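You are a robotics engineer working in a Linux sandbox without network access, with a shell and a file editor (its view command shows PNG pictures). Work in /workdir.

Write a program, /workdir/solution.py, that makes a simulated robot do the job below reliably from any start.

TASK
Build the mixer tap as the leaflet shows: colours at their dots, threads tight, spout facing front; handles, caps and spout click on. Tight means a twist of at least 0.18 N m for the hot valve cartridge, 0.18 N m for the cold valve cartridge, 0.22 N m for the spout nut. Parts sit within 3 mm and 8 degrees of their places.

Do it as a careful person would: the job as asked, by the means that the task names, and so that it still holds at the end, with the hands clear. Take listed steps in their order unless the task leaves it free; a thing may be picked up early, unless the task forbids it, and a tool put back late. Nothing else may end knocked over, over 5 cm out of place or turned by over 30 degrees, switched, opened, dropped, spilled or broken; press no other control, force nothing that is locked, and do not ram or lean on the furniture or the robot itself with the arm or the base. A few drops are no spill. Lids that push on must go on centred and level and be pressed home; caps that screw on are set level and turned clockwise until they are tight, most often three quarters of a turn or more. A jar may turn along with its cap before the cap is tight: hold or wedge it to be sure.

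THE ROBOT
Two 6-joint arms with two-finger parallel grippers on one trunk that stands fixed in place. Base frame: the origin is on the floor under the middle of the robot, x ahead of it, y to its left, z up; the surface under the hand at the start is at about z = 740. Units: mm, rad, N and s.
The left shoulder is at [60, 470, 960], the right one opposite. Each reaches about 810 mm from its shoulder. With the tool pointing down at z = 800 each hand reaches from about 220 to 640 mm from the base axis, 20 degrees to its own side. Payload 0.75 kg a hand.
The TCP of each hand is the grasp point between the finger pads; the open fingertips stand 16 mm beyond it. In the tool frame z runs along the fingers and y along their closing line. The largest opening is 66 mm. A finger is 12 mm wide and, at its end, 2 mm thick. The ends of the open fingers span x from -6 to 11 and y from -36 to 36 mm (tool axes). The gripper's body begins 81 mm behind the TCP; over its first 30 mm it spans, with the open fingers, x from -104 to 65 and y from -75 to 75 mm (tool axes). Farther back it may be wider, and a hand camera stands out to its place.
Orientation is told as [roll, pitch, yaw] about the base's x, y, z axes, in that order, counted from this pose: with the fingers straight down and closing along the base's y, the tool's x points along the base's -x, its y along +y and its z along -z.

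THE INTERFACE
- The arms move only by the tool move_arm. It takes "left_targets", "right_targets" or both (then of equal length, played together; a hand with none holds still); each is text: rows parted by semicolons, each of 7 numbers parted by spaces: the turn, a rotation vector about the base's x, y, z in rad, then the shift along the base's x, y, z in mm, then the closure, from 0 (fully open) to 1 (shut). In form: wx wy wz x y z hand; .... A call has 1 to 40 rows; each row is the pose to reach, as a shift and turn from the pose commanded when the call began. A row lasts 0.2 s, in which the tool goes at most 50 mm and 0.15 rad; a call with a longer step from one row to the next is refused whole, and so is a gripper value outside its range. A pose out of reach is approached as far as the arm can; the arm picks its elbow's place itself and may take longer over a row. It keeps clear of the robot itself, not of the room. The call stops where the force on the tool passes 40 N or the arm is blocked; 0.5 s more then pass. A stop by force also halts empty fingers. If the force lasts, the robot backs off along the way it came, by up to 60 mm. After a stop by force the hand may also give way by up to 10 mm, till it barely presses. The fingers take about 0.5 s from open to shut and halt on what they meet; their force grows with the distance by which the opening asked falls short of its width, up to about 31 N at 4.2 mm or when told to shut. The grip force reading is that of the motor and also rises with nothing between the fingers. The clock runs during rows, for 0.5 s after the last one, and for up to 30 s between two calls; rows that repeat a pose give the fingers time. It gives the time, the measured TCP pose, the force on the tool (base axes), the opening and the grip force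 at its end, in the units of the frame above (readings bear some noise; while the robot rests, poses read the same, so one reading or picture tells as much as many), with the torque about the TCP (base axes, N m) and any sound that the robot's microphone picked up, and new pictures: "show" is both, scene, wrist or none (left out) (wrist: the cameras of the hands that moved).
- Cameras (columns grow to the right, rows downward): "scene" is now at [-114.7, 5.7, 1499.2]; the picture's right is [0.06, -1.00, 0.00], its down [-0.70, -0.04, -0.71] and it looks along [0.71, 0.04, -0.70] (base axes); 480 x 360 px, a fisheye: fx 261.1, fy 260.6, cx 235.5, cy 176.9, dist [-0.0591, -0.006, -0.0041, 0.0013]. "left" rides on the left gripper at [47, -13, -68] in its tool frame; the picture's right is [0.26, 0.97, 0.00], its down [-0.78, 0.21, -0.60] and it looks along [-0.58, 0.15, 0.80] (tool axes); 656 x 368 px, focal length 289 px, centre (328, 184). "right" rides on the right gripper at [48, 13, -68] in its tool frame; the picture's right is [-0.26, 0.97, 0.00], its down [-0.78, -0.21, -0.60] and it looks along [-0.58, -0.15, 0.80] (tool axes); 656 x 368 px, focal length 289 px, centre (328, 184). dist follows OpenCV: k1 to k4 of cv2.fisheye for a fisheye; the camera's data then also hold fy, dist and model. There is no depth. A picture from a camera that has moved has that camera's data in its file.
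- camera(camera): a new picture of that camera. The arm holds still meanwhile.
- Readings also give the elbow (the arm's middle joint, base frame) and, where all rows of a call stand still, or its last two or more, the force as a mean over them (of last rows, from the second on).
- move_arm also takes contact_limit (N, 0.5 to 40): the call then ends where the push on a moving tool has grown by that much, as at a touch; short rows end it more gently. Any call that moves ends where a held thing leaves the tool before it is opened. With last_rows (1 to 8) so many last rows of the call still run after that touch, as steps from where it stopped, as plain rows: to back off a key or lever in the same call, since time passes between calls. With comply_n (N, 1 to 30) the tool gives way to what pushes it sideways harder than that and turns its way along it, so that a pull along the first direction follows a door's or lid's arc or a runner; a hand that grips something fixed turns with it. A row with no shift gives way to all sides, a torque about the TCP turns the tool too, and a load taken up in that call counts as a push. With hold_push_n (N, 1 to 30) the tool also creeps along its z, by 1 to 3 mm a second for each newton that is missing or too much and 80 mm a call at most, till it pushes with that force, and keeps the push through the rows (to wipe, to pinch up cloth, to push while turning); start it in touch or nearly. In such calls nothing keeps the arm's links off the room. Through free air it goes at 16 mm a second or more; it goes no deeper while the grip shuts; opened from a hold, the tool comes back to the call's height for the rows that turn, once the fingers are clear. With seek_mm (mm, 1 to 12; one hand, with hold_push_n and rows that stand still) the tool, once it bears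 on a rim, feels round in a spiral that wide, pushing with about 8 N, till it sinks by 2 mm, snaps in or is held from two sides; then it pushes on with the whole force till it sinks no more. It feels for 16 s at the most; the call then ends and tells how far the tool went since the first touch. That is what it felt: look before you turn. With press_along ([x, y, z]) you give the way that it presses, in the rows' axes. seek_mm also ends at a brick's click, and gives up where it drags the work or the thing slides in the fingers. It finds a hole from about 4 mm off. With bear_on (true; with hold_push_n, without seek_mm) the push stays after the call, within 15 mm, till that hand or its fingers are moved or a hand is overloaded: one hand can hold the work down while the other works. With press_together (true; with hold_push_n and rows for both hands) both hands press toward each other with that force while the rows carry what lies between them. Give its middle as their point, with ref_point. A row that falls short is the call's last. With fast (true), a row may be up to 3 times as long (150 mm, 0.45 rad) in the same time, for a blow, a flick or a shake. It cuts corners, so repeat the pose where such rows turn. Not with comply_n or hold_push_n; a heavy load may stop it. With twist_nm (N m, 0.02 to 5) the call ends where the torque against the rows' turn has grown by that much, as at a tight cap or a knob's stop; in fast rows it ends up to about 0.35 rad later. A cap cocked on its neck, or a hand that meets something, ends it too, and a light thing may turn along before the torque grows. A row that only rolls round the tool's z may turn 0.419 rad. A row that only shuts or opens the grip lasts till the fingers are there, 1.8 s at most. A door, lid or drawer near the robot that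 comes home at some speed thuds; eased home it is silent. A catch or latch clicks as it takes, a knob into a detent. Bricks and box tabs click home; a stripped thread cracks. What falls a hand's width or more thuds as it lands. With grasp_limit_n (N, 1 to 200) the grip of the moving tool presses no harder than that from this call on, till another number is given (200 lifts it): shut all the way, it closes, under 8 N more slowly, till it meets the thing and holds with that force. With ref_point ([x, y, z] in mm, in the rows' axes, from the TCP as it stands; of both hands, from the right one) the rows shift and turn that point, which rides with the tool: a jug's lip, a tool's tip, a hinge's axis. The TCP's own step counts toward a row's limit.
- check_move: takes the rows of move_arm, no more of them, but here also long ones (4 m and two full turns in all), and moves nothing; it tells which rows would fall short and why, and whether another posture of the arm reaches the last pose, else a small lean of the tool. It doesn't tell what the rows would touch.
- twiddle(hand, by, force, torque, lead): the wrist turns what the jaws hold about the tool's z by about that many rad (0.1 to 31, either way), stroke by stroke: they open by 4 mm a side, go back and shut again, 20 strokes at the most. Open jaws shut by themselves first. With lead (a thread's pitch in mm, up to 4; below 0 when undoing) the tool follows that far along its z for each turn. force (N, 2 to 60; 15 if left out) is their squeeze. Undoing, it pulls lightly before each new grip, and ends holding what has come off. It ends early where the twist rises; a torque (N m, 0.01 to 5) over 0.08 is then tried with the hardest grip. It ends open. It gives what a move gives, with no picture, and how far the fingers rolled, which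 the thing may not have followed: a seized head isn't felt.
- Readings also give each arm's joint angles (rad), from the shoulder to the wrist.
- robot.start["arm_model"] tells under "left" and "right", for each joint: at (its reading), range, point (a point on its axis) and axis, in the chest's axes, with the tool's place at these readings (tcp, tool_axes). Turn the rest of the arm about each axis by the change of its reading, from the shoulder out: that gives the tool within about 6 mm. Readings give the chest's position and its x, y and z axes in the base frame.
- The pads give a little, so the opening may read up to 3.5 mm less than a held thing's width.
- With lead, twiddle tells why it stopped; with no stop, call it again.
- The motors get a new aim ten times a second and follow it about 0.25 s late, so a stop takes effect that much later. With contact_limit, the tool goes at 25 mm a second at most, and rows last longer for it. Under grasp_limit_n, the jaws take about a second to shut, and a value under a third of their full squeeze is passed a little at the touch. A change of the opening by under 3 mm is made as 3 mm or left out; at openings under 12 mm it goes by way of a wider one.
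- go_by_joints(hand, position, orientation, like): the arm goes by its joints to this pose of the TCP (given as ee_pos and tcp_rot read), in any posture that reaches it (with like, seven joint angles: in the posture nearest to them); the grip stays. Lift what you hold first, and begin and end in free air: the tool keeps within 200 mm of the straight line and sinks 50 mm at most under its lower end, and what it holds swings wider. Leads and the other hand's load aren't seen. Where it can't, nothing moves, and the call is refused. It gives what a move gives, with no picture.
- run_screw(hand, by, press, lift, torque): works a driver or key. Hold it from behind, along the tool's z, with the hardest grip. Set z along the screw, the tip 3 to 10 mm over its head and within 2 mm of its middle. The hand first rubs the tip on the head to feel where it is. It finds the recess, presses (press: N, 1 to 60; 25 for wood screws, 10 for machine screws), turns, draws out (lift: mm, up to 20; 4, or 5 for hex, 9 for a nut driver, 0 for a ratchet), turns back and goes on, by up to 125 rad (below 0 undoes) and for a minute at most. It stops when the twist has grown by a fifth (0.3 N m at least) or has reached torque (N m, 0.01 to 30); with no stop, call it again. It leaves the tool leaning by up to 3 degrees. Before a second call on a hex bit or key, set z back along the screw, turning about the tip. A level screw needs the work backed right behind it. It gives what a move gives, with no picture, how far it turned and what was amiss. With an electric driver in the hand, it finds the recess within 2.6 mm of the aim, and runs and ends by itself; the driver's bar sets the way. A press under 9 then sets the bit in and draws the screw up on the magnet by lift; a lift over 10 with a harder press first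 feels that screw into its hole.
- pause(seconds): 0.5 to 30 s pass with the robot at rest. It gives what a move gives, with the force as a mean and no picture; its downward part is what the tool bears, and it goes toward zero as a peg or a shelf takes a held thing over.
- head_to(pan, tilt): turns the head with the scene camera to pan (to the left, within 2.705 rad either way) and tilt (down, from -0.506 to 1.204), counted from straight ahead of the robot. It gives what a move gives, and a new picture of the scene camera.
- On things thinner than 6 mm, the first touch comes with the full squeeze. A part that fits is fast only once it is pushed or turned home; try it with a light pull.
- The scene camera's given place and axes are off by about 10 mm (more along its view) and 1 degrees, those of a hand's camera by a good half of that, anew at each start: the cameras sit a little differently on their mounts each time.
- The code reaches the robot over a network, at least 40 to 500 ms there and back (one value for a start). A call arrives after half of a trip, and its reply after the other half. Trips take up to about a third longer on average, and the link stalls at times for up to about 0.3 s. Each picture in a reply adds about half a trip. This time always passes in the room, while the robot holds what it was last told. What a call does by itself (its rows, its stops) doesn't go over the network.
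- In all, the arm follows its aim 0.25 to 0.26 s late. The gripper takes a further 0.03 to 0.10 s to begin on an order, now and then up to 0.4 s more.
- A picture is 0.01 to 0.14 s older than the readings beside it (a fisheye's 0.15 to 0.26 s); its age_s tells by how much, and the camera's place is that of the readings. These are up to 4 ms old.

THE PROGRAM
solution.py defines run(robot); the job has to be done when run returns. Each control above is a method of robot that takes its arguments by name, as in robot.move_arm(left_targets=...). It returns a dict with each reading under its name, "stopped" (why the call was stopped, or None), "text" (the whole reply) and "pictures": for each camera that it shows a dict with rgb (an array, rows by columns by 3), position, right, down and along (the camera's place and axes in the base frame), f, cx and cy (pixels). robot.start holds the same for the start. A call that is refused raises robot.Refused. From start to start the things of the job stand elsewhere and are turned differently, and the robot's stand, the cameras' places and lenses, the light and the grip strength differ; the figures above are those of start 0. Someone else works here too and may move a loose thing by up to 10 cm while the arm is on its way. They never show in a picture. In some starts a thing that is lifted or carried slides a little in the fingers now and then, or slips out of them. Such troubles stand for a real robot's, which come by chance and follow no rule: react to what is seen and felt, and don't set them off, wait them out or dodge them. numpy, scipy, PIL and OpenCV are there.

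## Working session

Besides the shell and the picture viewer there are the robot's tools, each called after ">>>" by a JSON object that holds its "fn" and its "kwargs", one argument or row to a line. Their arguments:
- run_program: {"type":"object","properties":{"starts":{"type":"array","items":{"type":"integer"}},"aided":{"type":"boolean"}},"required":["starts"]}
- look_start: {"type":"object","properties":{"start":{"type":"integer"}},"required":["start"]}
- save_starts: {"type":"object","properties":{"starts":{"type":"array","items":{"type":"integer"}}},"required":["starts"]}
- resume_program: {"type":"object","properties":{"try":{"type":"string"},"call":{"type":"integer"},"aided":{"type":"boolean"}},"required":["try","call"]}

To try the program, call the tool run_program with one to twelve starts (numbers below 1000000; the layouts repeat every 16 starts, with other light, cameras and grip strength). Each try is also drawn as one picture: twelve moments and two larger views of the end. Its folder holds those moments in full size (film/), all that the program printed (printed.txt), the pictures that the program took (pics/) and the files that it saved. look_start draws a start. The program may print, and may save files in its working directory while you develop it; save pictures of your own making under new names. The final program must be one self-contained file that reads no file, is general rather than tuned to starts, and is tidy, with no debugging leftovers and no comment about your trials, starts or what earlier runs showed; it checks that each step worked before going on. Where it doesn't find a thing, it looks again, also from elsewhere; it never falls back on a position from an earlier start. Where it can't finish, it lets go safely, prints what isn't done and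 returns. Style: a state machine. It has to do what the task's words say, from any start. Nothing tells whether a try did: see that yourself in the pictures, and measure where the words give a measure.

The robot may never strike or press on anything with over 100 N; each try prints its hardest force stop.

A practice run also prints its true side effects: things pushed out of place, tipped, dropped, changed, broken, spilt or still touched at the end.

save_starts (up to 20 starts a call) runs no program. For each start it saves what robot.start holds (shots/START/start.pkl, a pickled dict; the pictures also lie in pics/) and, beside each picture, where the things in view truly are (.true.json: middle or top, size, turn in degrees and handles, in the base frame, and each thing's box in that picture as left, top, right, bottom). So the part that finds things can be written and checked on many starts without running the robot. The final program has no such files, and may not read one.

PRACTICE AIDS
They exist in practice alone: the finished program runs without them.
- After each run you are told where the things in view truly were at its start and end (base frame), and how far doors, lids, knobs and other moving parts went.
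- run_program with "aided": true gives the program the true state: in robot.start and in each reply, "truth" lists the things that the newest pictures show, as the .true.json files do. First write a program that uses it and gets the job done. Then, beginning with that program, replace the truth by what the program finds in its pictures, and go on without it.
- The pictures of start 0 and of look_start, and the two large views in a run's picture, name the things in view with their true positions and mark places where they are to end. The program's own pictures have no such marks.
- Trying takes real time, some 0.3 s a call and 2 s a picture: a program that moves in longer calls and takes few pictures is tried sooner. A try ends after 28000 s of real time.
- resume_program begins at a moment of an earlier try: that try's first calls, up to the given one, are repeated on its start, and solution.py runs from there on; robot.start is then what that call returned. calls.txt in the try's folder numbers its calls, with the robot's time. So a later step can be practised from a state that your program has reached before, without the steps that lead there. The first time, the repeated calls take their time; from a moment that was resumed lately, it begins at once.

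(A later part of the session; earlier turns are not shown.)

>>> {"fn": "run_program", "kwargs": {
  "starts": [0,1,4,13,2,7],
  "aided": true
}}

```text
start 0: the program ran to its end; ended at 1605 s after 850 calls; force stops 0; side effects: none; picture: runs/035_start0/film.png
truly, at the start (base frame, mm): valve seal middle [314.0, 230.0, 743.0], turned -159.0 degrees; chrome shroud middle [598.0, 248.0, 759.0], turned -87.0 degrees; valve seal middle [335.0, 144.0, 743.0], turned 151.0 degrees; chrome shroud middle [291.0, -142.0, 759.0], turned -52.0 degrees; nylon gland ring middle [474.0, 325.0, 743.0], turned 135.0 degrees; spout nut middle [617.0, -309.0, 750.0], turned -172.0 degrees; swan neck spout middle [539.0, -210.0, 835.0], turned -90.0 degrees; hot valve cartridge middle [645.0, 377.0, 753.0], turned 123.0 degrees; cold valve cartridge middle [414.0, 149.0, 757.0], turned 141.0 degrees; hot cross handle middle [644.0, 101.0, 755.0], turned -165.0 degrees; cold cross handle middle [334.0, -47.0, 755.0], turned 126.0 degrees; cold index cap middle [370.0, 92.0, 746.0], turned -59.0 degrees
truly, at the end (base frame, mm): chrome shroud middle [490.0, 175.0, 801.0], turned -84.0 degrees; chrome shroud middle [490.0, 25.0, 801.0], turned 109.0 degrees; spout nut middle [490.0, 100.0, 798.0], turned -52.0 degrees; swan neck spout middle [539.0, -210.0, 835.0], turned -90.0 degrees; cold valve cartridge middle [490.0, 24.0, 809.0], turned 163.0 degrees; hot cross handle middle [644.0, 101.0, 755.0], turned -165.0 degrees; cold cross handle middle [334.0, -47.0, 755.0], turned 126.0 degrees
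left ['shroud', 'red handle', 'blue handle', 'red cap', 'blue cap', 'spout'] clock 1605
real 902 cpu 90 calls 850

start 1: the program ran to its end; ended at 1392 s after 671 calls; force stops 0; side effects: none; picture: runs/035_start1/film.png
truly, at the start (base frame, mm): valve seal middle [601.0, -165.0, 743.0], turned 35.0 degrees; chrome shroud middle [371.0, -180.0, 759.0], turned 60.0 degrees; valve seal middle [345.0, -57.0, 743.0], turned -18.0 degrees; chrome shroud middle [626.0, -240.0, 759.0], turned -161.0 degrees; nylon gland ring middle [337.0, -379.0, 743.0], turned 126.0 degrees; spout nut middle [496.0, -343.0, 750.0], turned -104.0 degrees; swan neck spout middle [539.0, -460.0, 835.0], turned -90.0 degrees; hot valve cartridge middle [324.0, 174.0, 753.0], turned 149.0 degrees; cold valve cartridge middle [263.0, 84.0, 753.0], turned -32.0 degrees; hot cross handle middle [435.0, 252.0, 755.0], turned 9.0 degrees; cold cross handle middle [602.0, -363.0, 755.0], turned 38.0 degrees; hot index cap middle [294.0, -110.0, 746.0], turned 22.0 degrees; cold index cap middle [669.0, -352.0, 746.0], turned 79.0 degrees
truly, at the end (base frame, mm): chrome shroud middle [371.0, -180.0, 759.0], turned 60.0 degrees; chrome shroud middle [626.0, -240.0, 759.0], turned -161.0 degrees; spout nut middle [490.0, -150.0, 804.0], turned -85.0 degrees; swan neck spout middle [539.0, -460.0, 835.0], turned -90.0 degrees; hot valve cartridge middle [490.0, -74.0, 809.0], turned 88.0 degrees; cold valve cartridge middle [490.0, -226.0, 809.0], turned -123.0 degrees; hot cross handle middle [435.0, 252.0, 755.0], turned 9.0 degrees; cold cross handle middle [602.0, -363.0, 755.0], turned 38.0 degrees
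left ['nut', 'shroud', 'shroud', 'red handle', 'blue handle', 'red cap', 'blue cap', 'spout'] clock 1392
real 733 cpu 71 calls 671

start 4: the program ran to its end; ended at 1155 s after 673 calls; force stops 0; side effects: hk shroud cold is still touched; picture: runs/035_start4/film.png
truly, at the start (base frame, mm): valve seal middle [309.0, 134.0, 743.0], turned 67.0 degrees; chrome shroud middle [427.0, 458.0, 759.0], turned 64.0 degrees; valve seal middle [604.0, 140.0, 743.0], turned -167.0 degrees; chrome shroud middle [441.0, -91.0, 759.0], turned 30.0 degrees; nylon gland ring middle [432.0, 334.0, 743.0], turned -37.0 degrees; spout nut middle [353.0, 205.0, 750.0], turned -152.0 degrees; swan neck spout middle [539.0, -160.0, 835.0], turned -90.0 degrees; hot valve cartridge middle [406.0, 89.0, 753.0], turned 13.0 degrees; cold valve cartridge middle [610.0, 436.0, 753.0], turned 131.0 degrees; hot cross handle middle [316.0, 438.0, 755.0], turned 5.0 degrees; cold cross handle middle [574.0, -44.0, 755.0], turned 0.0 degrees; hot index cap middle [373.0, 299.0, 746.0], turned -135.0 degrees; cold index cap middle [369.0, 101.0, 746.0], turned 8.0 degrees
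truly, at the end (base frame, mm): chrome shroud middle [489.0, 227.0, 801.0], turned 35.0 degrees; chrome shroud middle [163.0, 685.0, 1072.0], turned 151.0 degrees; spout nut middle [490.0, 150.0, 798.0], turned -155.0 degrees; swan neck spout middle [539.0, -160.0, 835.0], turned -90.0 degrees; cold valve cartridge middle [490.0, 74.0, 809.0], turned 168.0 degrees; hot cross handle middle [316.0, 438.0, 755.0], turned 5.0 degrees; cold cross handle middle [574.0, -44.0, 755.0], turned 0.0 degrees; cold index cap middle [369.0, 101.0, 746.0], turned 8.0 degrees
left ['shroud', 'shroud', 'red handle', 'blue handle', 'red cap', 'blue cap', 'spout'] clock 1155
real 713 cpu 51 calls 673

start 13: the program ran to its end; ended at 1768 s after 917 calls; force stops 0; side effects: hk shroud cold is still touched; picture: runs/035_start13/film.png
truly, at the start (base frame, mm): valve seal middle [505.0, -177.0, 743.0], turned -157.0 degrees; chrome shroud middle [365.0, 97.0, 759.0], turned -44.0 degrees; valve seal middle [305.0, -213.0, 743.0], turned 99.0 degrees; chrome shroud middle [474.0, -281.0, 759.0], turned 16.0 degrees; nylon gland ring middle [648.0, 129.0, 743.0], turned 132.0 degrees; spout nut middle [663.0, -112.0, 750.0], turned -142.0 degrees; swan neck spout middle [589.0, -310.0, 835.0], turned -90.0 degrees; hot valve cartridge middle [472.0, 368.0, 753.0], turned -177.0 degrees; cold valve cartridge middle [427.0, 195.0, 753.0], turned 94.0 degrees; hot cross handle middle [598.0, 405.0, 755.0], turned -8.0 degrees; cold cross handle middle [355.0, -95.0, 755.0], turned 118.0 degrees; hot index cap middle [517.0, 240.0, 746.0], turned -15.0 degrees; cold index cap middle [681.0, -242.0, 746.0], turned 48.0 degrees
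truly, at the end (base frame, mm): chrome shroud middle [540.0, 76.0, 801.0], turned 25.0 degrees; chrome shroud middle [165.0, -671.0, 1063.0], turned 14.0 degrees; spout nut middle [540.0, 0.0, 798.0], turned 168.0 degrees; swan neck spout middle [589.0, -310.0, 835.0], turned -90.0 degrees; hot valve cartridge middle [540.0, 76.0, 809.0], turned 86.0 degrees; cold valve cartridge middle [540.0, -76.0, 809.0], turned 137.0 degrees; hot cross handle middle [598.0, 405.0, 755.0], turned -8.0 degrees; cold cross handle middle [355.0, -95.0, 755.0], turned 118.0 degrees
left ['shroud', 'red handle', 'blue handle', 'red cap', 'blue cap', 'spout'] clock 1768
real 958 cpu 40 calls 917

start 2: the program ran to its end; ended at 1135 s after 442 calls; force stops 0; side effects: none; picture: runs/035_start2/film.png
truly, at the start (base frame, mm): valve seal middle [429.0, 345.0, 743.0], turned 142.0 degrees; chrome shroud middle [647.0, 362.0, 759.0], turned -46.0 degrees; valve seal middle [427.0, -137.0, 743.0], turned 47.0 degrees; chrome shroud middle [370.0, -253.0, 759.0], turned 178.0 degrees; nylon gland ring middle [520.0, -179.0, 743.0], turned -3.0 degrees; spout nut middle [698.0, -201.0, 750.0], turned -91.0 degrees; swan neck spout middle [539.0, -260.0, 835.0], turned -90.0 degrees; hot valve cartridge middle [444.0, 434.0, 753.0], turned 127.0 degrees; cold valve cartridge middle [506.0, 208.0, 753.0], turned 150.0 degrees; hot cross handle middle [333.0, 201.0, 755.0], turned -49.0 degrees; cold cross handle middle [283.0, -227.0, 755.0], turned -32.0 degrees; hot index cap middle [590.0, 57.0, 746.0], turned -103.0 degrees; cold index cap middle [599.0, -54.0, 746.0], turned -41.0 degrees
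truly, at the end (base frame, mm): chrome shroud middle [647.0, 362.0, 759.0], turned -46.0 degrees; chrome shroud middle [370.0, -253.0, 759.0], turned 178.0 degrees; nylon gland ring middle [490.0, 50.0, 801.0], turned 75.0 degrees; spout nut middle [698.0, -201.0, 750.0], turned -91.0 degrees; swan neck spout middle [539.0, -260.0, 835.0], turned -90.0 degrees; hot valve cartridge middle [490.0, 126.0, 809.0], turned 158.0 degrees; cold valve cartridge middle [490.0, -26.0, 809.0], turned -147.0 degrees; hot cross handle middle [333.0, 201.0, 755.0], turned -49.0 degrees; cold cross handle middle [283.0, -227.0, 755.0], turned -32.0 degrees
left ['nut', 'shroud', 'shroud', 'red handle', 'blue handle', 'red cap', 'blue cap', 'spout'] clock 1135
real 777 cpu 240 calls 442

start 7: the program ran to its end; ended at 694 s after 371 calls; force stops 0; side effects: none; picture: runs/035_start7/film.png
truly, at the start (base frame, mm): chrome shroud middle [549.0, 184.0, 759.0], turned 38.0 degrees; valve seal middle [351.0, -116.0, 743.0], turned 22.0 degrees; chrome shroud middle [511.0, -94.0, 759.0], turned 134.0 degrees; nylon gland ring middle [572.0, 37.0, 743.0], turned -131.0 degrees; spout nut middle [587.0, -137.0, 750.0], turned 96.0 degrees; swan neck spout middle [489.0, -260.0, 835.0], turned -90.0 degrees; hot valve cartridge middle [319.0, 97.0, 753.0], turned 3.0 degrees; cold valve cartridge middle [298.0, 259.0, 753.0], turned -9.0 degrees; hot cross handle middle [282.0, 388.0, 755.0], turned 84.0 degrees; cold cross handle middle [425.0, -155.0, 755.0], turned 180.0 degrees; cold index cap middle [393.0, -232.0, 746.0], turned -34.0 degrees
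truly, at the end (base frame, mm): chrome shroud middle [549.0, 184.0, 759.0], turned 38.0 degrees; chrome shroud middle [511.0, -94.0, 759.0], turned 134.0 degrees; spout nut middle [587.0, -137.0, 750.0], turned 96.0 degrees; swan neck spout middle [489.0, -260.0, 835.0], turned -90.0 degrees; hot valve cartridge middle [319.0, 97.0, 753.0], turned 3.0 degrees; cold valve cartridge middle [298.0, 259.0, 753.0], turned -9.0 degrees; hot cross handle middle [282.0, 388.0, 755.0], turned 84.0 degrees; cold cross handle middle [425.0, -155.0, 755.0], turned 180.0 degrees; cold index cap middle [393.0, -232.0, 746.0], turned -34.0 degrees
left ['seal', 'red cartridge', 'blue cartridge', 'gland ring', 'nut', 'shroud', 'shroud', 'red handle', 'blue handle', 'red cap', 'blue cap', 'spout'] clock 694
real 401 cpu 62 calls 371
```

```bash
cd /workdir; wc -l src/*.py; ls runs | tail -12; for s in 0 1 2 4 7 13; do echo "== $s"; grep -a "^[A-Z_]*: \|offset" runs/035_start$s/out.txt | cut -c1-170 | head -40; done
```

```text
  132 src/10_geometry.py
  268 src/20_vision.py
  203 src/30_models.py
  265 src/40_arm.py
  173 src/50_bench.py
  188 src/60_planner.py
  348 src/70_job.py
 1577 total
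032_start1
032_start13
032_start4
033_start0
033_start1
034_start0
035_start0
035_start1
035_start13
035_start2
035_start4
035_start7
== 0
    offset 0.5
    offset 1.2
    offset 0.8
    offset 0.7
    offset 1.5
    offset 0.9
    offset 0.7
    offset 1.0
    offset 0.5
FETCH: the shroud is not where it was
    offset 1.6
    offset 1.6
INSPECT: the shroud does not sit on the tap
SURVEY: the shroud was not found
SURVEY: the shroud was not found
SURVEY: the shroud was not found
SURVEY: the shroud was not found
SURVEY: the shroud was not found
SURVEY: the shroud was not found
SURVEY: the shroud was not found
== 1
    offset 0.2
    offset 0.8
    offset 0.6
    offset 1.6
    offset 1.7
    offset 0.9
    offset 0.9
    offset 2.6
INSPECT: the nut does not sit on the tap
SURVEY: the nut was not found
SURVEY: the nut was not found
SURVEY: the nut was not found
SURVEY: the nut was not found
SURVEY: the nut was not found
SURVEY: the nut was not found
SURVEY: the nut was not found
== 2
    offset 0.5
    offset 0.8
    offset 0.5
    offset 0.7
    offset 1.4
    offset 1.0
    offset 0.3
CHOOSE: neither hand can get the nut to its place
CHOOSE: neither hand can get the nut to its place
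CHOOSE: neither hand can get the nut to its place
CHOOSE: neither hand can get the nut to its place
CHOOSE: neither hand can get the nut to its place
CHOOSE: neither hand can get the nut to its place
CHOOSE: neither hand can get the nut to its place
CHOOSE: neither hand can get the nut to its place
== 4
    offset 1.1
    offset 0.5
    offset 0.7
    offset 0.8
    offset 1.0
    offset 1.0
    offset 1.2
    offset 0.5
    offset 0.9
    offset 1.4
INSPECT: the shroud does not sit on the tap
INSERT: the left hand did not get to its place
INSERT: the left hand did not get to its place
INSERT: the left hand did not get to its place
== 7
FETCH: the seal is not where it was
    offset 0.6
SURVEY: the seal was not found
SURVEY: the seal was not found
SURVEY: the seal was not found
SURVEY: the seal was not found
SURVEY: the seal was not found
SURVEY: the seal was not found
SURVEY: the seal was not found
SURVEY: the seal was not found
== 13
    offset 1.2
    offset 0.5
    offset 0.7
    offset 1.1
    offset 1.4
    offset 1.1
    offset 1.2
    offset 1.1
    offset 0.7
    offset 0.6
INSERT: the shroud does not go in
CARRY: the tap's body was not seen
INSERT: the shroud does not go in
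CARRY: the tap's body was not seen
```

```bash
cd /workdir; cat src/70_job.py
```

```text
# ---------------------------------------------------------------- the job

# Heights of a part's foot: where it is clear of the tap, where it must be in line, where it rests, where it is home.
Step = namedtuple('Step', 'name y clear entry rest home')
SCREWED = {'red cartridge': .18, 'blue cartridge': .18, 'nut': .22}
CLICKED = ('handle', 'cap', 'spout')
THREAD_TURN = 18.7
ATTEMPTS = 8


def leaflet_steps(hot):
    ports = {'red': hot, 'blue': -hot}.items()
    return [*(Step('seal', y, 49.4, 49.4, 49.7, FLANGE_TOP) for _, y in ports),
            *(Step(colour + ' cartridge', y, 53.2, 49.4, 43.3, 38.3) for colour, y in ports),
            Step('gland ring', 0, 60.2, 60.2, BOSS_TOP, BOSS_TOP),
            Step('nut', 0, 63.3, 63.3, 53.8, 47.8),
            *(Step('shroud', y, 99.6, 67.6, 41.5, 41.5) for _, y in ports),
            *(Step(colour + ' handle', y, 99.6, 99.6, 87.5, 86.3) for colour, y in ports),
            *(Step(colour + ' cap', y, 115.5, 115.5, 112, 110) for colour, y in ports),
            Step('spout', 0, 68.2, 68.2, 39, 37.5)]


State = Enum('State', 'BEGIN SURVEY CHOOSE FETCH CARRY INSERT LAY_DOWN SCREW INSPECT RECOVER FINISH END')


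class Job:
    """The state machine. Each state is a method that does its work and names the next state."""

    def __init__(self, robot):
        self.robot = robot
        self.arms = [Arm(robot, 'left'), Arm(robot, 'right')]
        self.bench = None
        self.steps = leaflet_steps(PORT)
        self.arm = self.move = self.held = self.gripped = None
        self.shunned, self.setbacks, self.fast = [], 0, False

    def run(self, state=State.BEGIN):
        while state != State.END:
            try:
                state = getattr(self, state.name.lower())()
            except (Setback, self.robot.Refused) as setback:
                print(f'{state.name}: {setback}')
                self.setbacks += 1
                state = State.END if state == State.FINISH else State.FINISH if self.setbacks > 2 * ATTEMPTS else State.RECOVER

    # ------------------------------------------------------------ the states

    def begin(self):
        for arm in self.arms:
            arm.anchor(arm.joints_for(park_pose(arm)))
        self.bench = Bench(*self.overview())
        self.steps = leaflet_steps(self.bench.hot)
        for arm in self.arms:
            self.calibrate(arm)
        return State.SURVEY

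    def survey(self):
        """Finds the parts that are missing: the head camera gives clues, and the hand cameras follow them up."""
        self.use(None)
        bench = self.bench
        clues = bench.clues(*self.overview())
        for swing in np.array([0, 45, -45]) * DEG:
            for spot in sorted(clues, key=lambda spot: -spot[1]):
                if bench.missing() and all(norm((thing.middle - spot)[:2]) > 30 for thing in bench.loose()):
                    self.scout(spot, swing)
            if not swing:
                clues += [apply(bench.body.place, [x, y, 0]) for x in (-90, 90) for y in (-130, 0, 130)]
        if not [thing for thing in bench.loose() if thing.name == self.step.name]:
            raise Setback(f'the {self.step.name} was not found')
        return State.CHOOSE

    def choose(self):
        parts = [thing for thing in self.bench.loose() if thing.name == self.step.name]
        if not parts:
            return State.SURVEY
        for notch in NOTCH, NOTCH / 3:
            self.move = cheapest([self.planner(part, notch).move(self.arms, part, self.seat(self.step.rest),
                                                                 self.bench.free_spots(part), self.shunned)
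                                  for part in parts], Move())
            if self.move.cost < 9:
                break
        if not self.move.arm:
            raise Setback(f'neither hand can get the {self.step.name} to its place')
        return State.FETCH

    def fetch(self):
        _, arm, part, pick, _, _ = self.move
        self.use(arm)
        arm.opening = part.kind.opening
        self.travel(backed(pick))
        shift = self.see_part(arm.look(), part)
        if shift is None:
            self.bench.things.remove(part)
            raise Setback(f'the {part.name} is not where it was')
        if norm(apply(shift, part.middle) - part.middle) > 6 or norm(turn_of(shift)) > 12 * DEG:
            return State.CHOOSE
        pick = shift @ pick
        self.shunned.append(pick)
        arm.come(pick, apply(inv(pick), part.middle))
        arm.close(part.kind.grip)
        self.gripped = Thing(part.name, inv(arm.tool) @ part.place)
        self.gripped.place[1, 3] -= self.gripped.middle[1]
        self.held = self.gripped
        self.bench.things.remove(part)
        arm.glide(raised(arm.tool, 45 if part.name == 'spout' else 25))
        return State.CARRY if self.move.target[2, 3] > TABLE + 30 else State.LAY_DOWN

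    def carry(self):
        self.travel(peering(self.arm, self.aim(self.step.clear + 22)))
        view = self.arm.look()
        self.see_held(view)
        if not self.see_body(view):
            raise Setback("the tap's body was not seen")
        return State.INSERT

    def insert(self):
        arm, step = self.arm, self.step
        hover = step.entry + 2.5 + 2 * norm(self.move.put[:2, 2])
        if norm(turn_of(arm.tool @ inv(self.aim(0)))) > 10 * DEG:
            self.travel(self.aim(step.clear + 22))
        arm.come(self.aim(max(hover, step.clear + 2) + 4), self.foot, 1)
        view = arm.look()
        self.see_held(view)
        self.see_body(view, reach=0)
        arm.sink(self.aim(hover + 3), self.foot)
        arm.settle(self.aim(hover), self.foot, .5)
        if arm.sink(self.aim(step.rest), self.foot) > max(3.5, (step.entry - step.rest) / 2):
            raise Setback(f'the {step.name} does not go in')
        if step.name.endswith(CLICKED) and not arm.press(self.foot, 33):
            raise Setback(f'the {step.name} does not click')
        self.let_go(self.seat(step.rest if step.name in SCREWED else step.home))
        self.fast = step.name.endswith(CLICKED)
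        return State.INSPECT

    def lay_down(self):
        arm, target = self.arm, self.move.target
        self.travel(seated(self.held, raised(target, 30), self.move.put))
        self.see_held(arm.look())
        arm.come(seated(self.held, raised(target, 1), self.move.put), self.held.middle, 1.5)
        arm.sink(seated(self.held, target, self.move.put), self.held.middle)
        self.let_go(target)
        return State.CHOOSE

    def screw(self):
        part, step = self.move.thing, self.step
        _, arm, lean, turns = self.planner(part).stroke(self.arms, part)
        if not arm:
            raise Setback(f'neither hand can turn the {part.name}')
        self.use(arm)
        arm.opening = part.kind.opening
        self.travel(backed(grasp(part.kind, part.place, turns[0], lean)))
        self.see_body(arm.look())
        turned, firm = 0.0, 0
        while firm < 3:
            if turned > 2 * THREAD_TURN:
                raise Setback(f'the {part.name} does not get tight')
            start = grasp(part.kind, part.place, turns[0], lean)
            point = apply(inv(start), part.middle)
            arm.come(raised(start, 1), point, 1.2)
            arm.close(part.kind.grip)
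            low, last = arm.miss(start, point)[2], 0
            for last in range(2, len(turns), 2):
                turned += 2 * NOTCH
                part.place = self.seat(np.interp(turned, [0, THREAD_TURN], [step.rest, step.home]))
                tools = [raised(grasp(part.kind, part.place, turn, lean), low) for turn in turns[last - 1:last + 1]]
                arm.bear(tools, point, 3 if turned < 7 else 0, 1)
                firm += turned > .85 * THREAD_TURN and arm.twist > SCREWED[part.name] + .07
                if firm == 3:
                    break
            arm.set_fingers(part.kind.opening)
            if firm < 3:
                arm.follow([arm.joints_for(raised(grasp(part.kind, part.place, turn, lean), 8))
                            for turn in turns[last::-1]])
        part.place, self.fast = self.seat(step.home), True
        arm.glide(backed(arm.tool))
        return State.INSPECT

    def inspect(self):
        """Checks that the part sits where it was put."""
        part, view, step = self.move.thing, self.arm.look(), self.step
        self.see_body(view)
        camera = self.arm.camera
        match = locate(view, part.shapes(camera, True), camera, part.middle, spread([3, 3, 8], [1, 1, 2]), 12,
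                       spins=spins(part))
        shift = displacement(match.twist, part.middle)
        corners = apply(part.place, part.kind.corners)
        offset = norm(view.project(apply(camera @ shift, corners)) - view.project(apply(camera, corners)), axis=1).max()
        print('    offset', round(offset * norm(apply(camera, part.middle)) / view.focal, 1))
        if not self.fast and (match.share < .55 or abs(match.twist[5]) > 3):
            self.bench.things.remove(part)
            raise Setback(f'the {part.name} does not sit on the tap')
        if part.name in SCREWED and not self.fast:
            return State.SCREW
        part.fitted = True
        self.steps.pop(0)
        self.shunned, self.setbacks = [], 0
        return State.CHOOSE if self.steps else State.FINISH

    def recover(self):
        """Gets the hand free, and starts the step afresh."""
        arm = self.arm
        if not self.bench or not all(arm.calibrated for arm in self.arms):
            return State.BEGIN if self.setbacks < 3 else State.FINISH
        if self.held and not arm.holds(self.held.kind.grip):
            self.held = None
        if arm:
            if not self.held and arm.width > 5:
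                arm.set_fingers(max(arm.opening, min(arm.width + 14, OPENING)))
            if arm.tool[2, 3] < TABLE + 200:
                arm.glide(raised(arm.tool if self.held else backed(arm.tool), 45))
            if arm.adrift:
                arm.anchor(arm.q)
        if self.held:
            return State.CARRY if self.setbacks < 4 and self.move.target[2, 3] > TABLE + 30 else State.FINISH
        return State.SURVEY if self.setbacks < ATTEMPTS else State.FINISH

    def finish(self):
        for step in self.steps:
            print(f'Not done: the {step.name}')
        self.use(None)
        return State.END

    # ------------------------------------------------------------ moving

    @property
    def step(self):
        return self.steps[0]

    def seat(self, height):
        return self.bench.body.place @ pose([0, self.step.y, height])

    @property
    def foot(self):
        return self.held.place[:3, 3]

    def aim(self, height):
        """The tool pose that has the held part's foot at a height over its seat."""
        return seated(self.held, self.seat(height), self.move.put)

    def planner(self, but=None, notch=NOTCH):
        uncharted = [] if all(arm.calibrated for arm in self.arms) else [Thing('uncharted', pose([500, 0, TABLE]))]
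        return Planner([thing for thing in self.bench.things if thing is not but] + uncharted, notch)

    def use(self, arm):
        """Lets one arm work, with the other one out of its way."""
        if self.arm and self.arm is not arm:
            self.travel(park_pose(self.arm))
        self.arm = arm

    def travel(self, goal):
        load = apply(self.held.place, self.held.kind.corners) if self.held else NO_LOAD
        self.arm.follow(self.planner().way(self.arm, goal, load))

    def let_go(self, place):
        part = self.move.thing
        self.arm.set_fingers(part.kind.opening)
        part.place, self.held = place, None
        self.bench.things.append(part)
        self.arm.glide(backed(self.arm.tool))

    # ------------------------------------------------------------ looking

    def overview(self):
        return plan_view(self.robot.head_to(pan=0, tilt=.9)['pictures']['scene'])

    def visit(self, arms, target, distance, swing):
        """Takes a picture of a place from about that distance."""
        for farther in 1, 1.15, 1.3, 1.5:
            choices = {arm: self.planner().vantage(arm, target, distance * farther, swing) for arm in arms}
            arm = min(arms, key=lambda arm: choices[arm].cost - 1.5 * (arm is self.arm))
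            if choices[arm].tool is not None:
                self.use(arm)
                arm.opening = OPENING
                self.travel(choices[arm].tool)
                return arm.look()
        raise Setback('no hand can look at a place')

    def calibrate(self, arm):
        """Learns the camera's colours, its mount and the arm's errors from views of the tap's body."""
        body, fingers_seen = self.bench.body, False
        for swing in np.array([0, 35, -35, 15, -15]) * DEG:
            view = self.visit([arm], body.middle, 330, swing)
            arm.gain = arm.gain * table_gain(view.rgb[self.bench.bare(view, arm.camera)])
            fingers_seen = fingers_seen or arm.find_own_fingers(arm.look())
            if fingers_seen and self.see_body(arm.look(), reach=70, turns=np.arange(-9, 10, 3) * DEG):
                break
        else:
            raise Setback(f'the {arm.side} camera did not find its fingers and the body')
        arm.calibrated = True
        for swing in np.array([45, -45]) * DEG:
            self.see_body(self.visit([arm], body.middle, 250, swing), reach=20)

    def scout(self, spot, swing):
        view = self.visit(self.arms, spot, 230, swing)
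        self.see_body(view)
        for thing in self.bench.things:
            if thing.name in ('block', 'stand', 'spout') and view.shows(apply(self.arm.camera, thing.middle)):
                self.see_part(view, thing)
        self.bench.discover(view, self.arm.camera)

    def masked(self, view, but):
        """The view without the pixels in which other things, or what is held, may hide a thing."""
        view, camera = copy.copy(view), self.arm.camera
        others = [thing for thing in self.bench.things if thing is not but and
                  (but is self.bench.body or norm(apply(camera, thing.middle)) < norm(apply(camera, but.middle)))]
        shells = [shape for thing in others if thing is not self.bench.body for shape in thing.shells()]
        view.hidden = view.hidden | view.cover(shells, camera, 3)
        if self.held:
            view.hidden |= view.cover(self.held.shells(), self.arm.eye, 5)
        return view

    def see_body(self, view, **search):
        body = self.bench.body
        return self.arm.sight(self.masked(view, body), body.shapes(self.arm.camera), body.middle, **search) is not None

    def see_part(self, view, part):
        """Finds a thing near its believed place, and gives the motion that takes that place to the true one."""
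        self.see_body(view, reach=0)
        shift = self.arm.sight(self.masked(view, part), part.shapes(self.arm.camera), part.middle, leeway(part, 5), 24,
                               spins=spins(part))
        if shift is not None:
            part.place = shift @ part.place
        return shift

    def see_held(self, view):
        """Corrects the held part's place in the hand. The picture tells little of its distance and its tilt."""
        part, eye = self.gripped, self.arm.eye
        if not self.arm.holds(part.kind.grip):
            raise Setback(f'the {part.name} has left the fingers')
        spin = np.r_[part.place[:3, 2] * (part.kind.symmetry != ROUND) * 8 * DEG, 0, 0, 0]
        expected = spread([.4, 1.5, .4], [1.2, .4, 1.2]) + np.outer(spin, spin)
        shapes = moved(part.shapes(eye, True), np.diag([1, part.kind.grip.squash, 1, 1]))
        match = locate(view, shapes, eye, part.middle, 9 * expected, 30, spins=spins(part))
        if match.share > .55:
            ray = np.r_[0, 0, 0, view.ray(view.project(apply(eye, part.middle))) @ eye[:3, :3]]
            noise = inv(match.information) + np.outer(ray, ray) + spread(1.5, .1)
            if match.twist @ np.linalg.solve(expected + noise, match.twist) > 12:
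                expected = 20 * expected
            twist = expected @ np.linalg.solve(expected + noise, match.twist)
            self.held = Thing(part.name, displacement(twist, part.middle) @ part.place)


def park_pose(arm):
    return pose([170, 690 * arm.sign, 1080], attitude(1.1 * arm.sign, 0))


def run(robot):
    Job(robot).run()
```

```bash
cd /workdir; cat src/10_geometry.py src/20_vision.py
```

```text
"""Builds the mixer tap with two arms, guided by the hand cameras.

Lengths are in mm, angles in rad, and poses are 4 x 4 matrices in the base frame.
"""
import copy
from collections import namedtuple
from enum import Enum

import cv2
import numpy as np
from scipy.spatial.transform import Rotation

# ---------------------------------------------------------------- geometry

DEG = np.pi / 180
TABLE = 740.0
UP = np.array([0.0, 0.0, 1.0])
FINGERS_DOWN = np.diag([-1.0, 1.0, -1.0])
inv = np.linalg.inv
norm = np.linalg.norm


def rx(a):
    c, s = np.cos(a), np.sin(a)
    return np.array([[1, 0, 0], [0, c, -s], [0, s, c]])


def ry(a):
    c, s = np.cos(a), np.sin(a)
    return np.array([[c, 0, s], [0, 1, 0], [-s, 0, c]])


def rz(a):
    c, s = np.cos(a), np.sin(a)
    return np.array([[c, -s, 0], [s, c, 0], [0, 0, 1]])


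def turn_of(rotation):
    return Rotation.from_matrix(rotation[:3, :3]).as_rotvec()


def turn_by(vector):
    return cv2.Rodrigues(np.array(vector, float))[0]


def wrap(angle, period=2 * np.pi):
    return (angle + period / 2) % period - period / 2


def bearing(vector):
    return np.arctan2(vector[1], vector[0])


def pose(position=(0, 0, 0), rotation=np.eye(3)):
    result = np.eye(4)
    result[:3, :3], result[:3, 3] = rotation, position
    return result


def apply(frame, points):
    return np.asarray(points) @ frame[:3, :3].T + frame[:3, 3]


def raised(frame, height):
    return pose(UP * height) @ frame


def displacement(twist, pivot):
    """The motion that turns by twist[:3] about the pivot and shifts it by twist[3:]."""
    rotation = turn_by(twist[:3])
    return pose(pivot + twist[3:] - rotation @ pivot, rotation)


def twist_of(motion, pivot):
    return np.r_[turn_of(motion), apply(motion, pivot) - pivot]


def spread(degrees, millimetres):
    """The covariance of a twist with these standard deviations."""
    return np.diag(np.r_[np.ones(3) * degrees * DEG, np.ones(3) * millimetres] ** 2)


def attitude(heading, lean):
    """The tool's axes when the camera faces the heading and the fingers lean that way."""
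    return rz(heading) @ ry(-lean) @ FINGERS_DOWN


# ---------------------------------------------------------------- kinematics

UPPER_ARM, FOREARM, HAND, ELBOW_OFFSET = 305.84, 300.04, 199.73, 0.19597
LONGEST = 600.0
JOINT_LOW = np.array([-2.9, -1.7, 0.1, -2.9, 0.2, -3.0])
JOINT_HIGH = np.array([2.9, 1.19, 3.0, 2.9, 2.15, 3.0])


def shoulder(sign):
    return np.array([60.0, 470.0 * sign, 960.0])


def forward(q, sign):
    waist, upper, fore = rz(-sign * q[0]), q[1] + ELBOW_OFFSET, q[1] + q[2]
    wrist = waist @ [UPPER_ARM * np.sin(upper) + FOREARM * np.sin(fore), 0,
                     UPPER_ARM * np.cos(upper) + FOREARM * np.cos(fore)]
    axes = waist @ ry(fore) @ rz(-sign * q[3]) @ ry(q[4]) @ rz(-sign * q[5])
    return pose(shoulder(sign) + wrist + HAND * axes[:, 2], axes)


def forearm(q, sign):
    """Points along the underside of the forearm, in the tool's frame."""
    towards_elbow = (rz(sign * q[5]) @ ry(-q[4]) @ rz(sign * q[3])) @ -UP
    return np.outer(np.arange(30, FOREARM, 20), towards_elbow) - HAND * UP - 45 * forward(q, sign)[2, :3]


def inverse(tool, sign):
    """The joint angles for a tool pose; beyond its reach the arm is stretched towards it."""
    wrist = tool[:3, 3] - HAND * tool[:3, 2] - shoulder(sign)
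    length = np.clip(norm(wrist), 50, LONGEST)
    azimuth, slope = bearing(wrist), np.arctan2(norm(wrist[:2]), wrist[2])
    upper = slope - np.arccos((UPPER_ARM ** 2 + length ** 2 - FOREARM ** 2) / (2 * UPPER_ARM * length))
    fore = slope + np.arccos((FOREARM ** 2 + length ** 2 - UPPER_ARM ** 2) / (2 * FOREARM * length))
    rest = (rz(azimuth) @ ry(fore)).T @ tool[:3, :3]
    return np.array([-sign * azimuth, upper - ELBOW_OFFSET, fore - upper + ELBOW_OFFSET,
                     -sign * bearing(rest[:, 2]), np.arccos(np.clip(rest[2, 2], -1, 1)),
                     -sign * np.arctan2(rest[2, 1], -rest[2, 0])])


def slopes(function, at, pivot, step=1e-4):
    """The twist about the pivot that each argument of a pose-valued function gives."""
    back = inv(function(at))
    return np.array([twist_of(function(at + d) @ back, pivot) for d in step * np.eye(len(at))]).T / step


# ---------------------------------------------------------------- fitting outlines to pictures

TABLE_RGB = np.array([110.0, 128.0, 105.0])

# For each kind of surface, a mix of red, green and blue in which it outshines its surroundings.
LOOKS = {
    'dark': (-.33, -.34, -.33), 'light': (.4, 0, .4), 'white': (.1, .3, .4), 'grey': (-.1, -.3, -.4),
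    'steel': (1.1, -1.4, .9), 'deck': (1.0, -1.1, .8), 'brass': (.6, .1, -.75), 'wood': (1.0, -.6, -.4),
    'red': (.8, -.6, -.1), 'blue': (-.5, -.3, .9), 'not red': (-.8, .6, .1), 'not blue': (.5, .3, -.9),
    'hole': (-.5, 0, -.5), 'chrome': (1.1, -1.4, .9), 'dot': (.4, 0, .4),
}
EITHER_WAY = ('chrome', 'dot')
TINT = np.array([.8, -1.4, .6])

# A convex piece of a model. Later pieces hide earlier ones, and one of no weight only hides.
# The edges of a piece that is in doubt may run from light to dark either way.
Shape = namedtuple('Shape', 'points look weight doubt', defaults=(1.0, False))
Outline = namedtuple('Outline', 'points pixels normals looks weights doubts')
Match = namedtuple('Match', 'twist information share count')


class View:
    """A pinhole camera's picture, with its colours balanced."""

    def __init__(self, rgb, focal, centre):
        self.rgb, self.focal, self.centre = np.float32(rgb), focal, np.array(centre)
        self.height, self.width = self.rgb.shape[:2]
        self.hidden = np.zeros((self.height, self.width), bool)
        self.smooth = cv2.GaussianBlur(self.rgb, (0, 0), .7)

    def project(self, points):
        return points[..., :2] / np.maximum(points[..., 2:], 1.0) * self.focal + self.centre

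    def shows(self, point):
        column, row = self.project(point).astype(int)
        return 0 < column < self.width and 0 < row < self.height and not self.hidden[row, column]

    def ray(self, pixel):
        direction = np.r_[(pixel - self.centre) / self.focal, 1.0]
        return direction / norm(direction)

    def on_level(self, pixels, camera, z):
        """Where the rays through these pixels meet a level plane."""
        eye = inv(camera)
        rays = np.insert((pixels - self.centre) / self.focal, 2, 1, axis=-1) @ eye[:3, :3].T
        return eye[:3, 3] + rays * (z - eye[2, 3]) / np.minimum(rays[..., 2:], -1e-3)

    def hull(self, points):
        """The indices and pixels of the corners of a convex piece's silhouette."""
        ahead = np.flatnonzero(points[:, 2] > 8)
        if len(ahead) < 3:
            return [], []
        pixels = self.project(points[ahead])
        corners = cv2.convexHull(pixels.astype(np.float32), returnPoints=False).ravel()
        return ahead[corners], pixels[corners]

    def cover(self, shapes, frame, margin=0):
        mask = np.zeros((self.height, self.width), np.uint8)
        for shape in shapes:
            corners, pixels = self.hull(apply(frame, shape.points))
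            if len(corners) > 2:
                paint(mask, pixels, 1)
        return morph(mask, cv2.MORPH_DILATE, 2 * margin + 1)


def camera_of(picture):
    """Takes the base frame to the axes of the camera that took the picture."""
    axes = Rotation.from_matrix(np.c_[picture['right'], picture['down'], picture['along']]).as_matrix()
    return inv(pose(picture['position'], axes))


def plan_view(picture, scale=3.0):
    """The head camera's fisheye picture redrawn as by a camera that looks straight down, and that camera."""
    grid = np.dstack([*np.mgrid[930:150:-scale, 700:-700:-scale]])
    seen = apply(camera_of(picture), np.dstack([grid, np.full(grid.shape[:2], TABLE)]))
    off_axis = norm(seen[..., :2], axis=-1, keepdims=True) + 1e-9
    angle = np.arctan2(off_axis, seen[..., 2:])
    angle *= np.polyval([*picture['dist'][::-1], 1], angle ** 2)
    pixels = seen[..., :2] / off_axis * angle * [picture['f'], picture['fy']] + [picture['cx'], picture['cy']] - .5
    rgb, (x, y, z) = sample(picture['rgb'], pixels), picture['position']
    middle = (np.abs(grid - [500, 0]) < [200, 400]).all(2)
    view = View(rgb * table_gain(rgb[middle]), (z - TABLE) / scale, (grid[0, 0] - [x, y])[::-1] / scale)
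    return view, inv(pose([x, y, z], np.array([[0, -1, 0], [-1, 0, 0], [0, 0, -1]])))


def hues(rgb):
    """Masks of the colours that things have, in a picture whose table has its usual colour."""
    red, green, blue = cv2.GaussianBlur(rgb, (0, 0), 1.0).transpose(2, 0, 1) + 4
    light = (red + green + blue) / TABLE_RGB.sum()
    masks = {'red': (red > 1.65 * green) & (blue > .6 * green), 'blue': (blue > 1.25 * green) & (blue > 1.5 * red)}
    masks['wood'] = (red > 1.12 * green) & (blue < .8 * green) & ~masks['red']
    masks['pale'] = (red + blue > 1.84 * green) & (light > .55) & ~(masks['red'] | masks['blue'] | masks['wood'])
    masks['dark'] = (light < .42) & ~(masks['red'] | masks['blue'])
    masks['green'] = (green > 1.08 * red) & (green > 1.1 * blue) & (light > .5)
    return masks


def blobs(mask, least):
    """The connected patches of a mask with at least so many pixels, the largest first."""
    _, labels, stats, _ = cv2.connectedComponentsWithStats(mask.astype(np.uint8))
    areas = stats[:, cv2.CC_STAT_AREA]
    return [labels == label for label in np.argsort(-areas) if label and areas[label] >= least]


def pixels_of(mask):
    return np.argwhere(mask)[:, ::-1]


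def morph(mask, operation, size):
    disc = cv2.getStructuringElement(cv2.MORPH_ELLIPSE, (size, size))
    return cv2.morphologyEx(mask.astype(np.uint8), operation, disc) > 0


def paint(image, pixels, value):
    cv2.fillConvexPoly(image, np.round(pixels * 8).astype(np.int32), value, cv2.LINE_8, 3)


def sample(image, pixels):
    rows = pixels.reshape(len(pixels), -1, 2).astype(np.float32)
    values = cv2.remap(image, rows, None, cv2.INTER_LINEAR, borderMode=cv2.BORDER_REPLICATE)
    return values.reshape(pixels.shape[:-1] + image.shape[2:])


def table_gain(pixels):
    """The gains that give the table its usual colour, from pixels that mostly show it."""
    return TABLE_RGB / np.median(pixels.reshape(-1, 3), 0).clip(10)


def outline(view, shapes, frame, hidden):
    """Points along the visible edges of the shapes; frame takes them to the camera's axes."""
    labels = np.full((view.height, view.width), 255, np.uint8)
    found = []
    for label, shape in enumerate(shapes):
        seen = apply(frame, shape.points)
        corners, pixels = view.hull(seen)
        if len(corners) < 3:
            continue
        paint(labels, pixels, label)
        if not shape.weight:
            continue
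        sides = np.roll(pixels, -1, 0) - pixels
        lengths = norm(sides, axis=1) + 1e-9
        ends = np.r_[0, np.cumsum(lengths)]
        gap = min(4.0, ends[-1] / 12)
        stations = np.arange(gap / 2, ends[-1], gap)
        side = np.searchsorted(ends, stations, 'right') - 1
        part = (stations - ends[side]) / lengths[side]
        spots = pixels[side] + sides[side] * part[:, None]
        inside = ((spots > 4) & (spots < [view.width - 5, view.height - 5])).all(1)
        side, part = side[inside], part[inside, None]
        first, second = corners[side], np.roll(corners, -1)[side]
        part = part * seen[first, 2:] / (part * seen[first, 2:] + (1 - part) * seen[second, 2:])
        found.append((np.full(len(side), label), shape.points[first] * (1 - part) + shape.points[second] * part,
                      spots[inside], sides[side, ::-1] * [1, -1] / lengths[side, None]))
    if not found:
        return None
    label, points, pixels, normals = (np.concatenate(column) for column in zip(*found))

    def beside(image, distance):
        column, row = np.round(pixels + distance * normals).astype(int).T
        return image[row, column]

    looks = np.array([shape.look for shape in shapes] + [''] * (256 - len(shapes)))
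    inner, outer = beside(labels, -1.5), beside(labels, 2)
    keep = (inner <= label) | (inner == 255) | (looks[inner] == looks[label])
    keep &= ((outer < label) | (outer == 255)) & (looks[outer] != looks[label]) & ~beside(hidden, 0)
    if not keep.any():
        return None
    weights, doubts = np.array([(shape.weight, shape.doubt) for shape in shapes])[label[keep]].T
    return Outline(points[keep], pixels[keep], normals[keep], looks[label[keep]], weights, doubts > 0)


def find_edges(view, edge, reach):
    """How far along its normal each outline point finds an edge, and how sharp that is."""
    offsets = np.arange(-reach - 1.5, reach + 1.6, .5)
    across = np.array([-1.0, 0, 1])[:, None] * (edge.normals[:, ::-1] * [-1, 1])[:, None, None]
    pixels = edge.pixels[:, None, None] + offsets[:, None, None] * edge.normals[:, None, None] + across
    profiles = sample(view.smooth, pixels).mean(2)
    change, offsets = (profiles[:, :-4] - profiles[:, 4:]) / 2, offsets[2:-2]
    fall = np.einsum('nok,nk->no', change, np.array([LOOKS[look] for look in edge.looks]))
    either = edge.doubts | np.isin(edge.looks, EITHER_WAY)
    fall[either] = np.hypot(change[either].mean(2), change[either] @ TINT)
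    peaks = np.zeros_like(fall)
    peaks[:, 1:-1] = fall[:, 1:-1] * ((fall[:, 1:-1] >= fall[:, :-2]) & (fall[:, 1:-1] > fall[:, 2:]))
    appeal = np.minimum(peaks, 12 + peaks / 4) * np.exp(-.5 * (offsets / (reach + .5)) ** 2)
    rows, best = np.arange(len(fall)), appeal.argmax(1).clip(1, len(offsets) - 2)
    before, top, after = fall[rows, best - 1], fall[rows, best], fall[rows, best + 1]
    fine = ((before - after) / np.minimum(before - 2 * top + after, -1e-6)).clip(-2, 2)
    return offsets[best] + fine / 4, peaks[rows, best]


def fit(view, shapes, frame, pivot, covariance, reaches=(6, 4, 3, 2, 2), twist=np.zeros(6)):
    """The twist about the pivot that lays the shapes' edges on those in the picture."""
    prior = inv(covariance)
    for reach in reaches:
        edge = outline(view, shapes, frame @ displacement(twist, pivot), view.hidden)
        if edge is None:
            return Match(twist, prior, 0.0, 0)
        offsets, sharpness = find_edges(view, edge, reach)
        targets = edge.pixels + offsets[:, None] * edge.normals
        trust = edge.weights * np.clip((sharpness - 2) / 5, 0, 1)
        for slack in .4, .32, .25:
            points = apply(displacement(twist, pivot), edge.points)
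            seen = apply(frame, points)
            misses = ((targets - view.project(seen)) * edge.normals).sum(1)
            outward = -(edge.normals * seen[:, :2]).sum(1) / seen[:, 2]
            pull = (np.c_[edge.normals, outward] * view.focal / seen[:, 2:]) @ frame[:3, :3]
            jacobian = np.c_[np.cross(points - pivot - twist[3:], pull), pull]
            weighted = jacobian.T * trust / (1 + (misses / (slack * reach)) ** 2) ** 2 / .8 ** 2
            information = weighted @ jacobian + prior
            step = np.linalg.solve(information, weighted @ misses - prior @ twist)
            twist = np.r_[turn_of(turn_by(step[:3]) @ turn_by(twist[:3])), twist[3:] + step[3:]]
    good = (np.abs(misses) < 1.2) & (sharpness > 3)
    return Match(twist, information, np.average(good, weights=edge.weights), edge.weights[good].sum())


def guesses(view, shapes, frame, pivot, reach, turns):
    """Twists that slide, turn and scale the outline onto the picture's edges, the best first."""
    edge = outline(view, shapes, frame, np.zeros_like(view.hidden))
    if edge is None:
        return []
    edge = Outline(*(column[::1 + len(column) // 220] for column in edge))
    middle = apply(frame, pivot)
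    steps = np.arange(-(reach // 2) * 2, reach + 1, 2)
    fields = {}
    for look in set(edge.looks):
        channel = cv2.GaussianBlur(view.rgb @ np.float32(LOOKS[look]), (0, 0), 1.6)
        field = np.dstack([cv2.Sobel(channel, -1, 1, 0), cv2.Sobel(channel, -1, 0, 1)]) / -8
        field[view.hidden] = field[[0, -1]] = field[:, [0, -1]] = 0
        fields[look] = field / (norm(field, axis=2, keepdims=True) + 3)
    trials = []
    for turn in turns:
        spin = rz(turn)[:2, :2]
        normals = edge.normals @ spin.T
        for scale in .95, 1.0, 1.05:
            pixels = view.project(middle) + scale * (edge.pixels - view.project(middle)) @ spin.T
            columns = (np.round(pixels[:, :1]).astype(int) + steps).clip(0, view.width - 1)
            rows = (np.round(pixels[:, 1:]).astype(int) + steps).clip(0, view.height - 1)
            score = 0
            for look, field in fields.items():
                chosen = edge.looks == look
                near = field[rows[chosen, :, None], columns[chosen, None, :]]
                agreement = np.maximum(np.einsum('nrck,nk->nrc', near, normals[chosen]), 0)
                score = score + np.tensordot(edge.weights[chosen], agreement ** 3, 1)
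            row, column = np.unravel_index(score.argmax(), score.shape)
            trials.append((score.max(), turn, scale, steps[column], steps[row]))
    twists, taken = [], []
    for _, turn, scale, *slide in sorted(trials, reverse=True):
        if all(norm(np.subtract(slide, other)) > 5 for other in taken):
            taken.append(slide)
            shift = view.ray(view.project(middle) + slide) * norm(middle) / scale - middle
            twists.append(np.r_[middle / norm(middle) * turn @ frame[:3, :3], shift @ frame[:3, :3]])
    return twists


def locate(view, shapes, frame, pivot, covariance, reach=0, turns=(0,), spins=()):
    """Like fit, but first searches that many pixels around the expected place, and then tries some spins."""
    def merit(match):
        return match.count * match.share

    starts = [np.zeros(6)] + (guesses(view, shapes, frame, pivot, reach, turns)[:2] if reach else [])
    matches = [fit(view, shapes, frame, pivot, covariance, twist=start) for start in starts]
    if reach:
        matches.append(fit(view, shapes, frame, pivot, covariance, (14, 10, 8, 6, 4, 3, 2, 2)))
    best = max(matches, key=merit)
    return max([best, *(fit(view, shapes, frame, pivot, covariance, twist=best.twist + spin) for spin in spins)], key=merit)
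```

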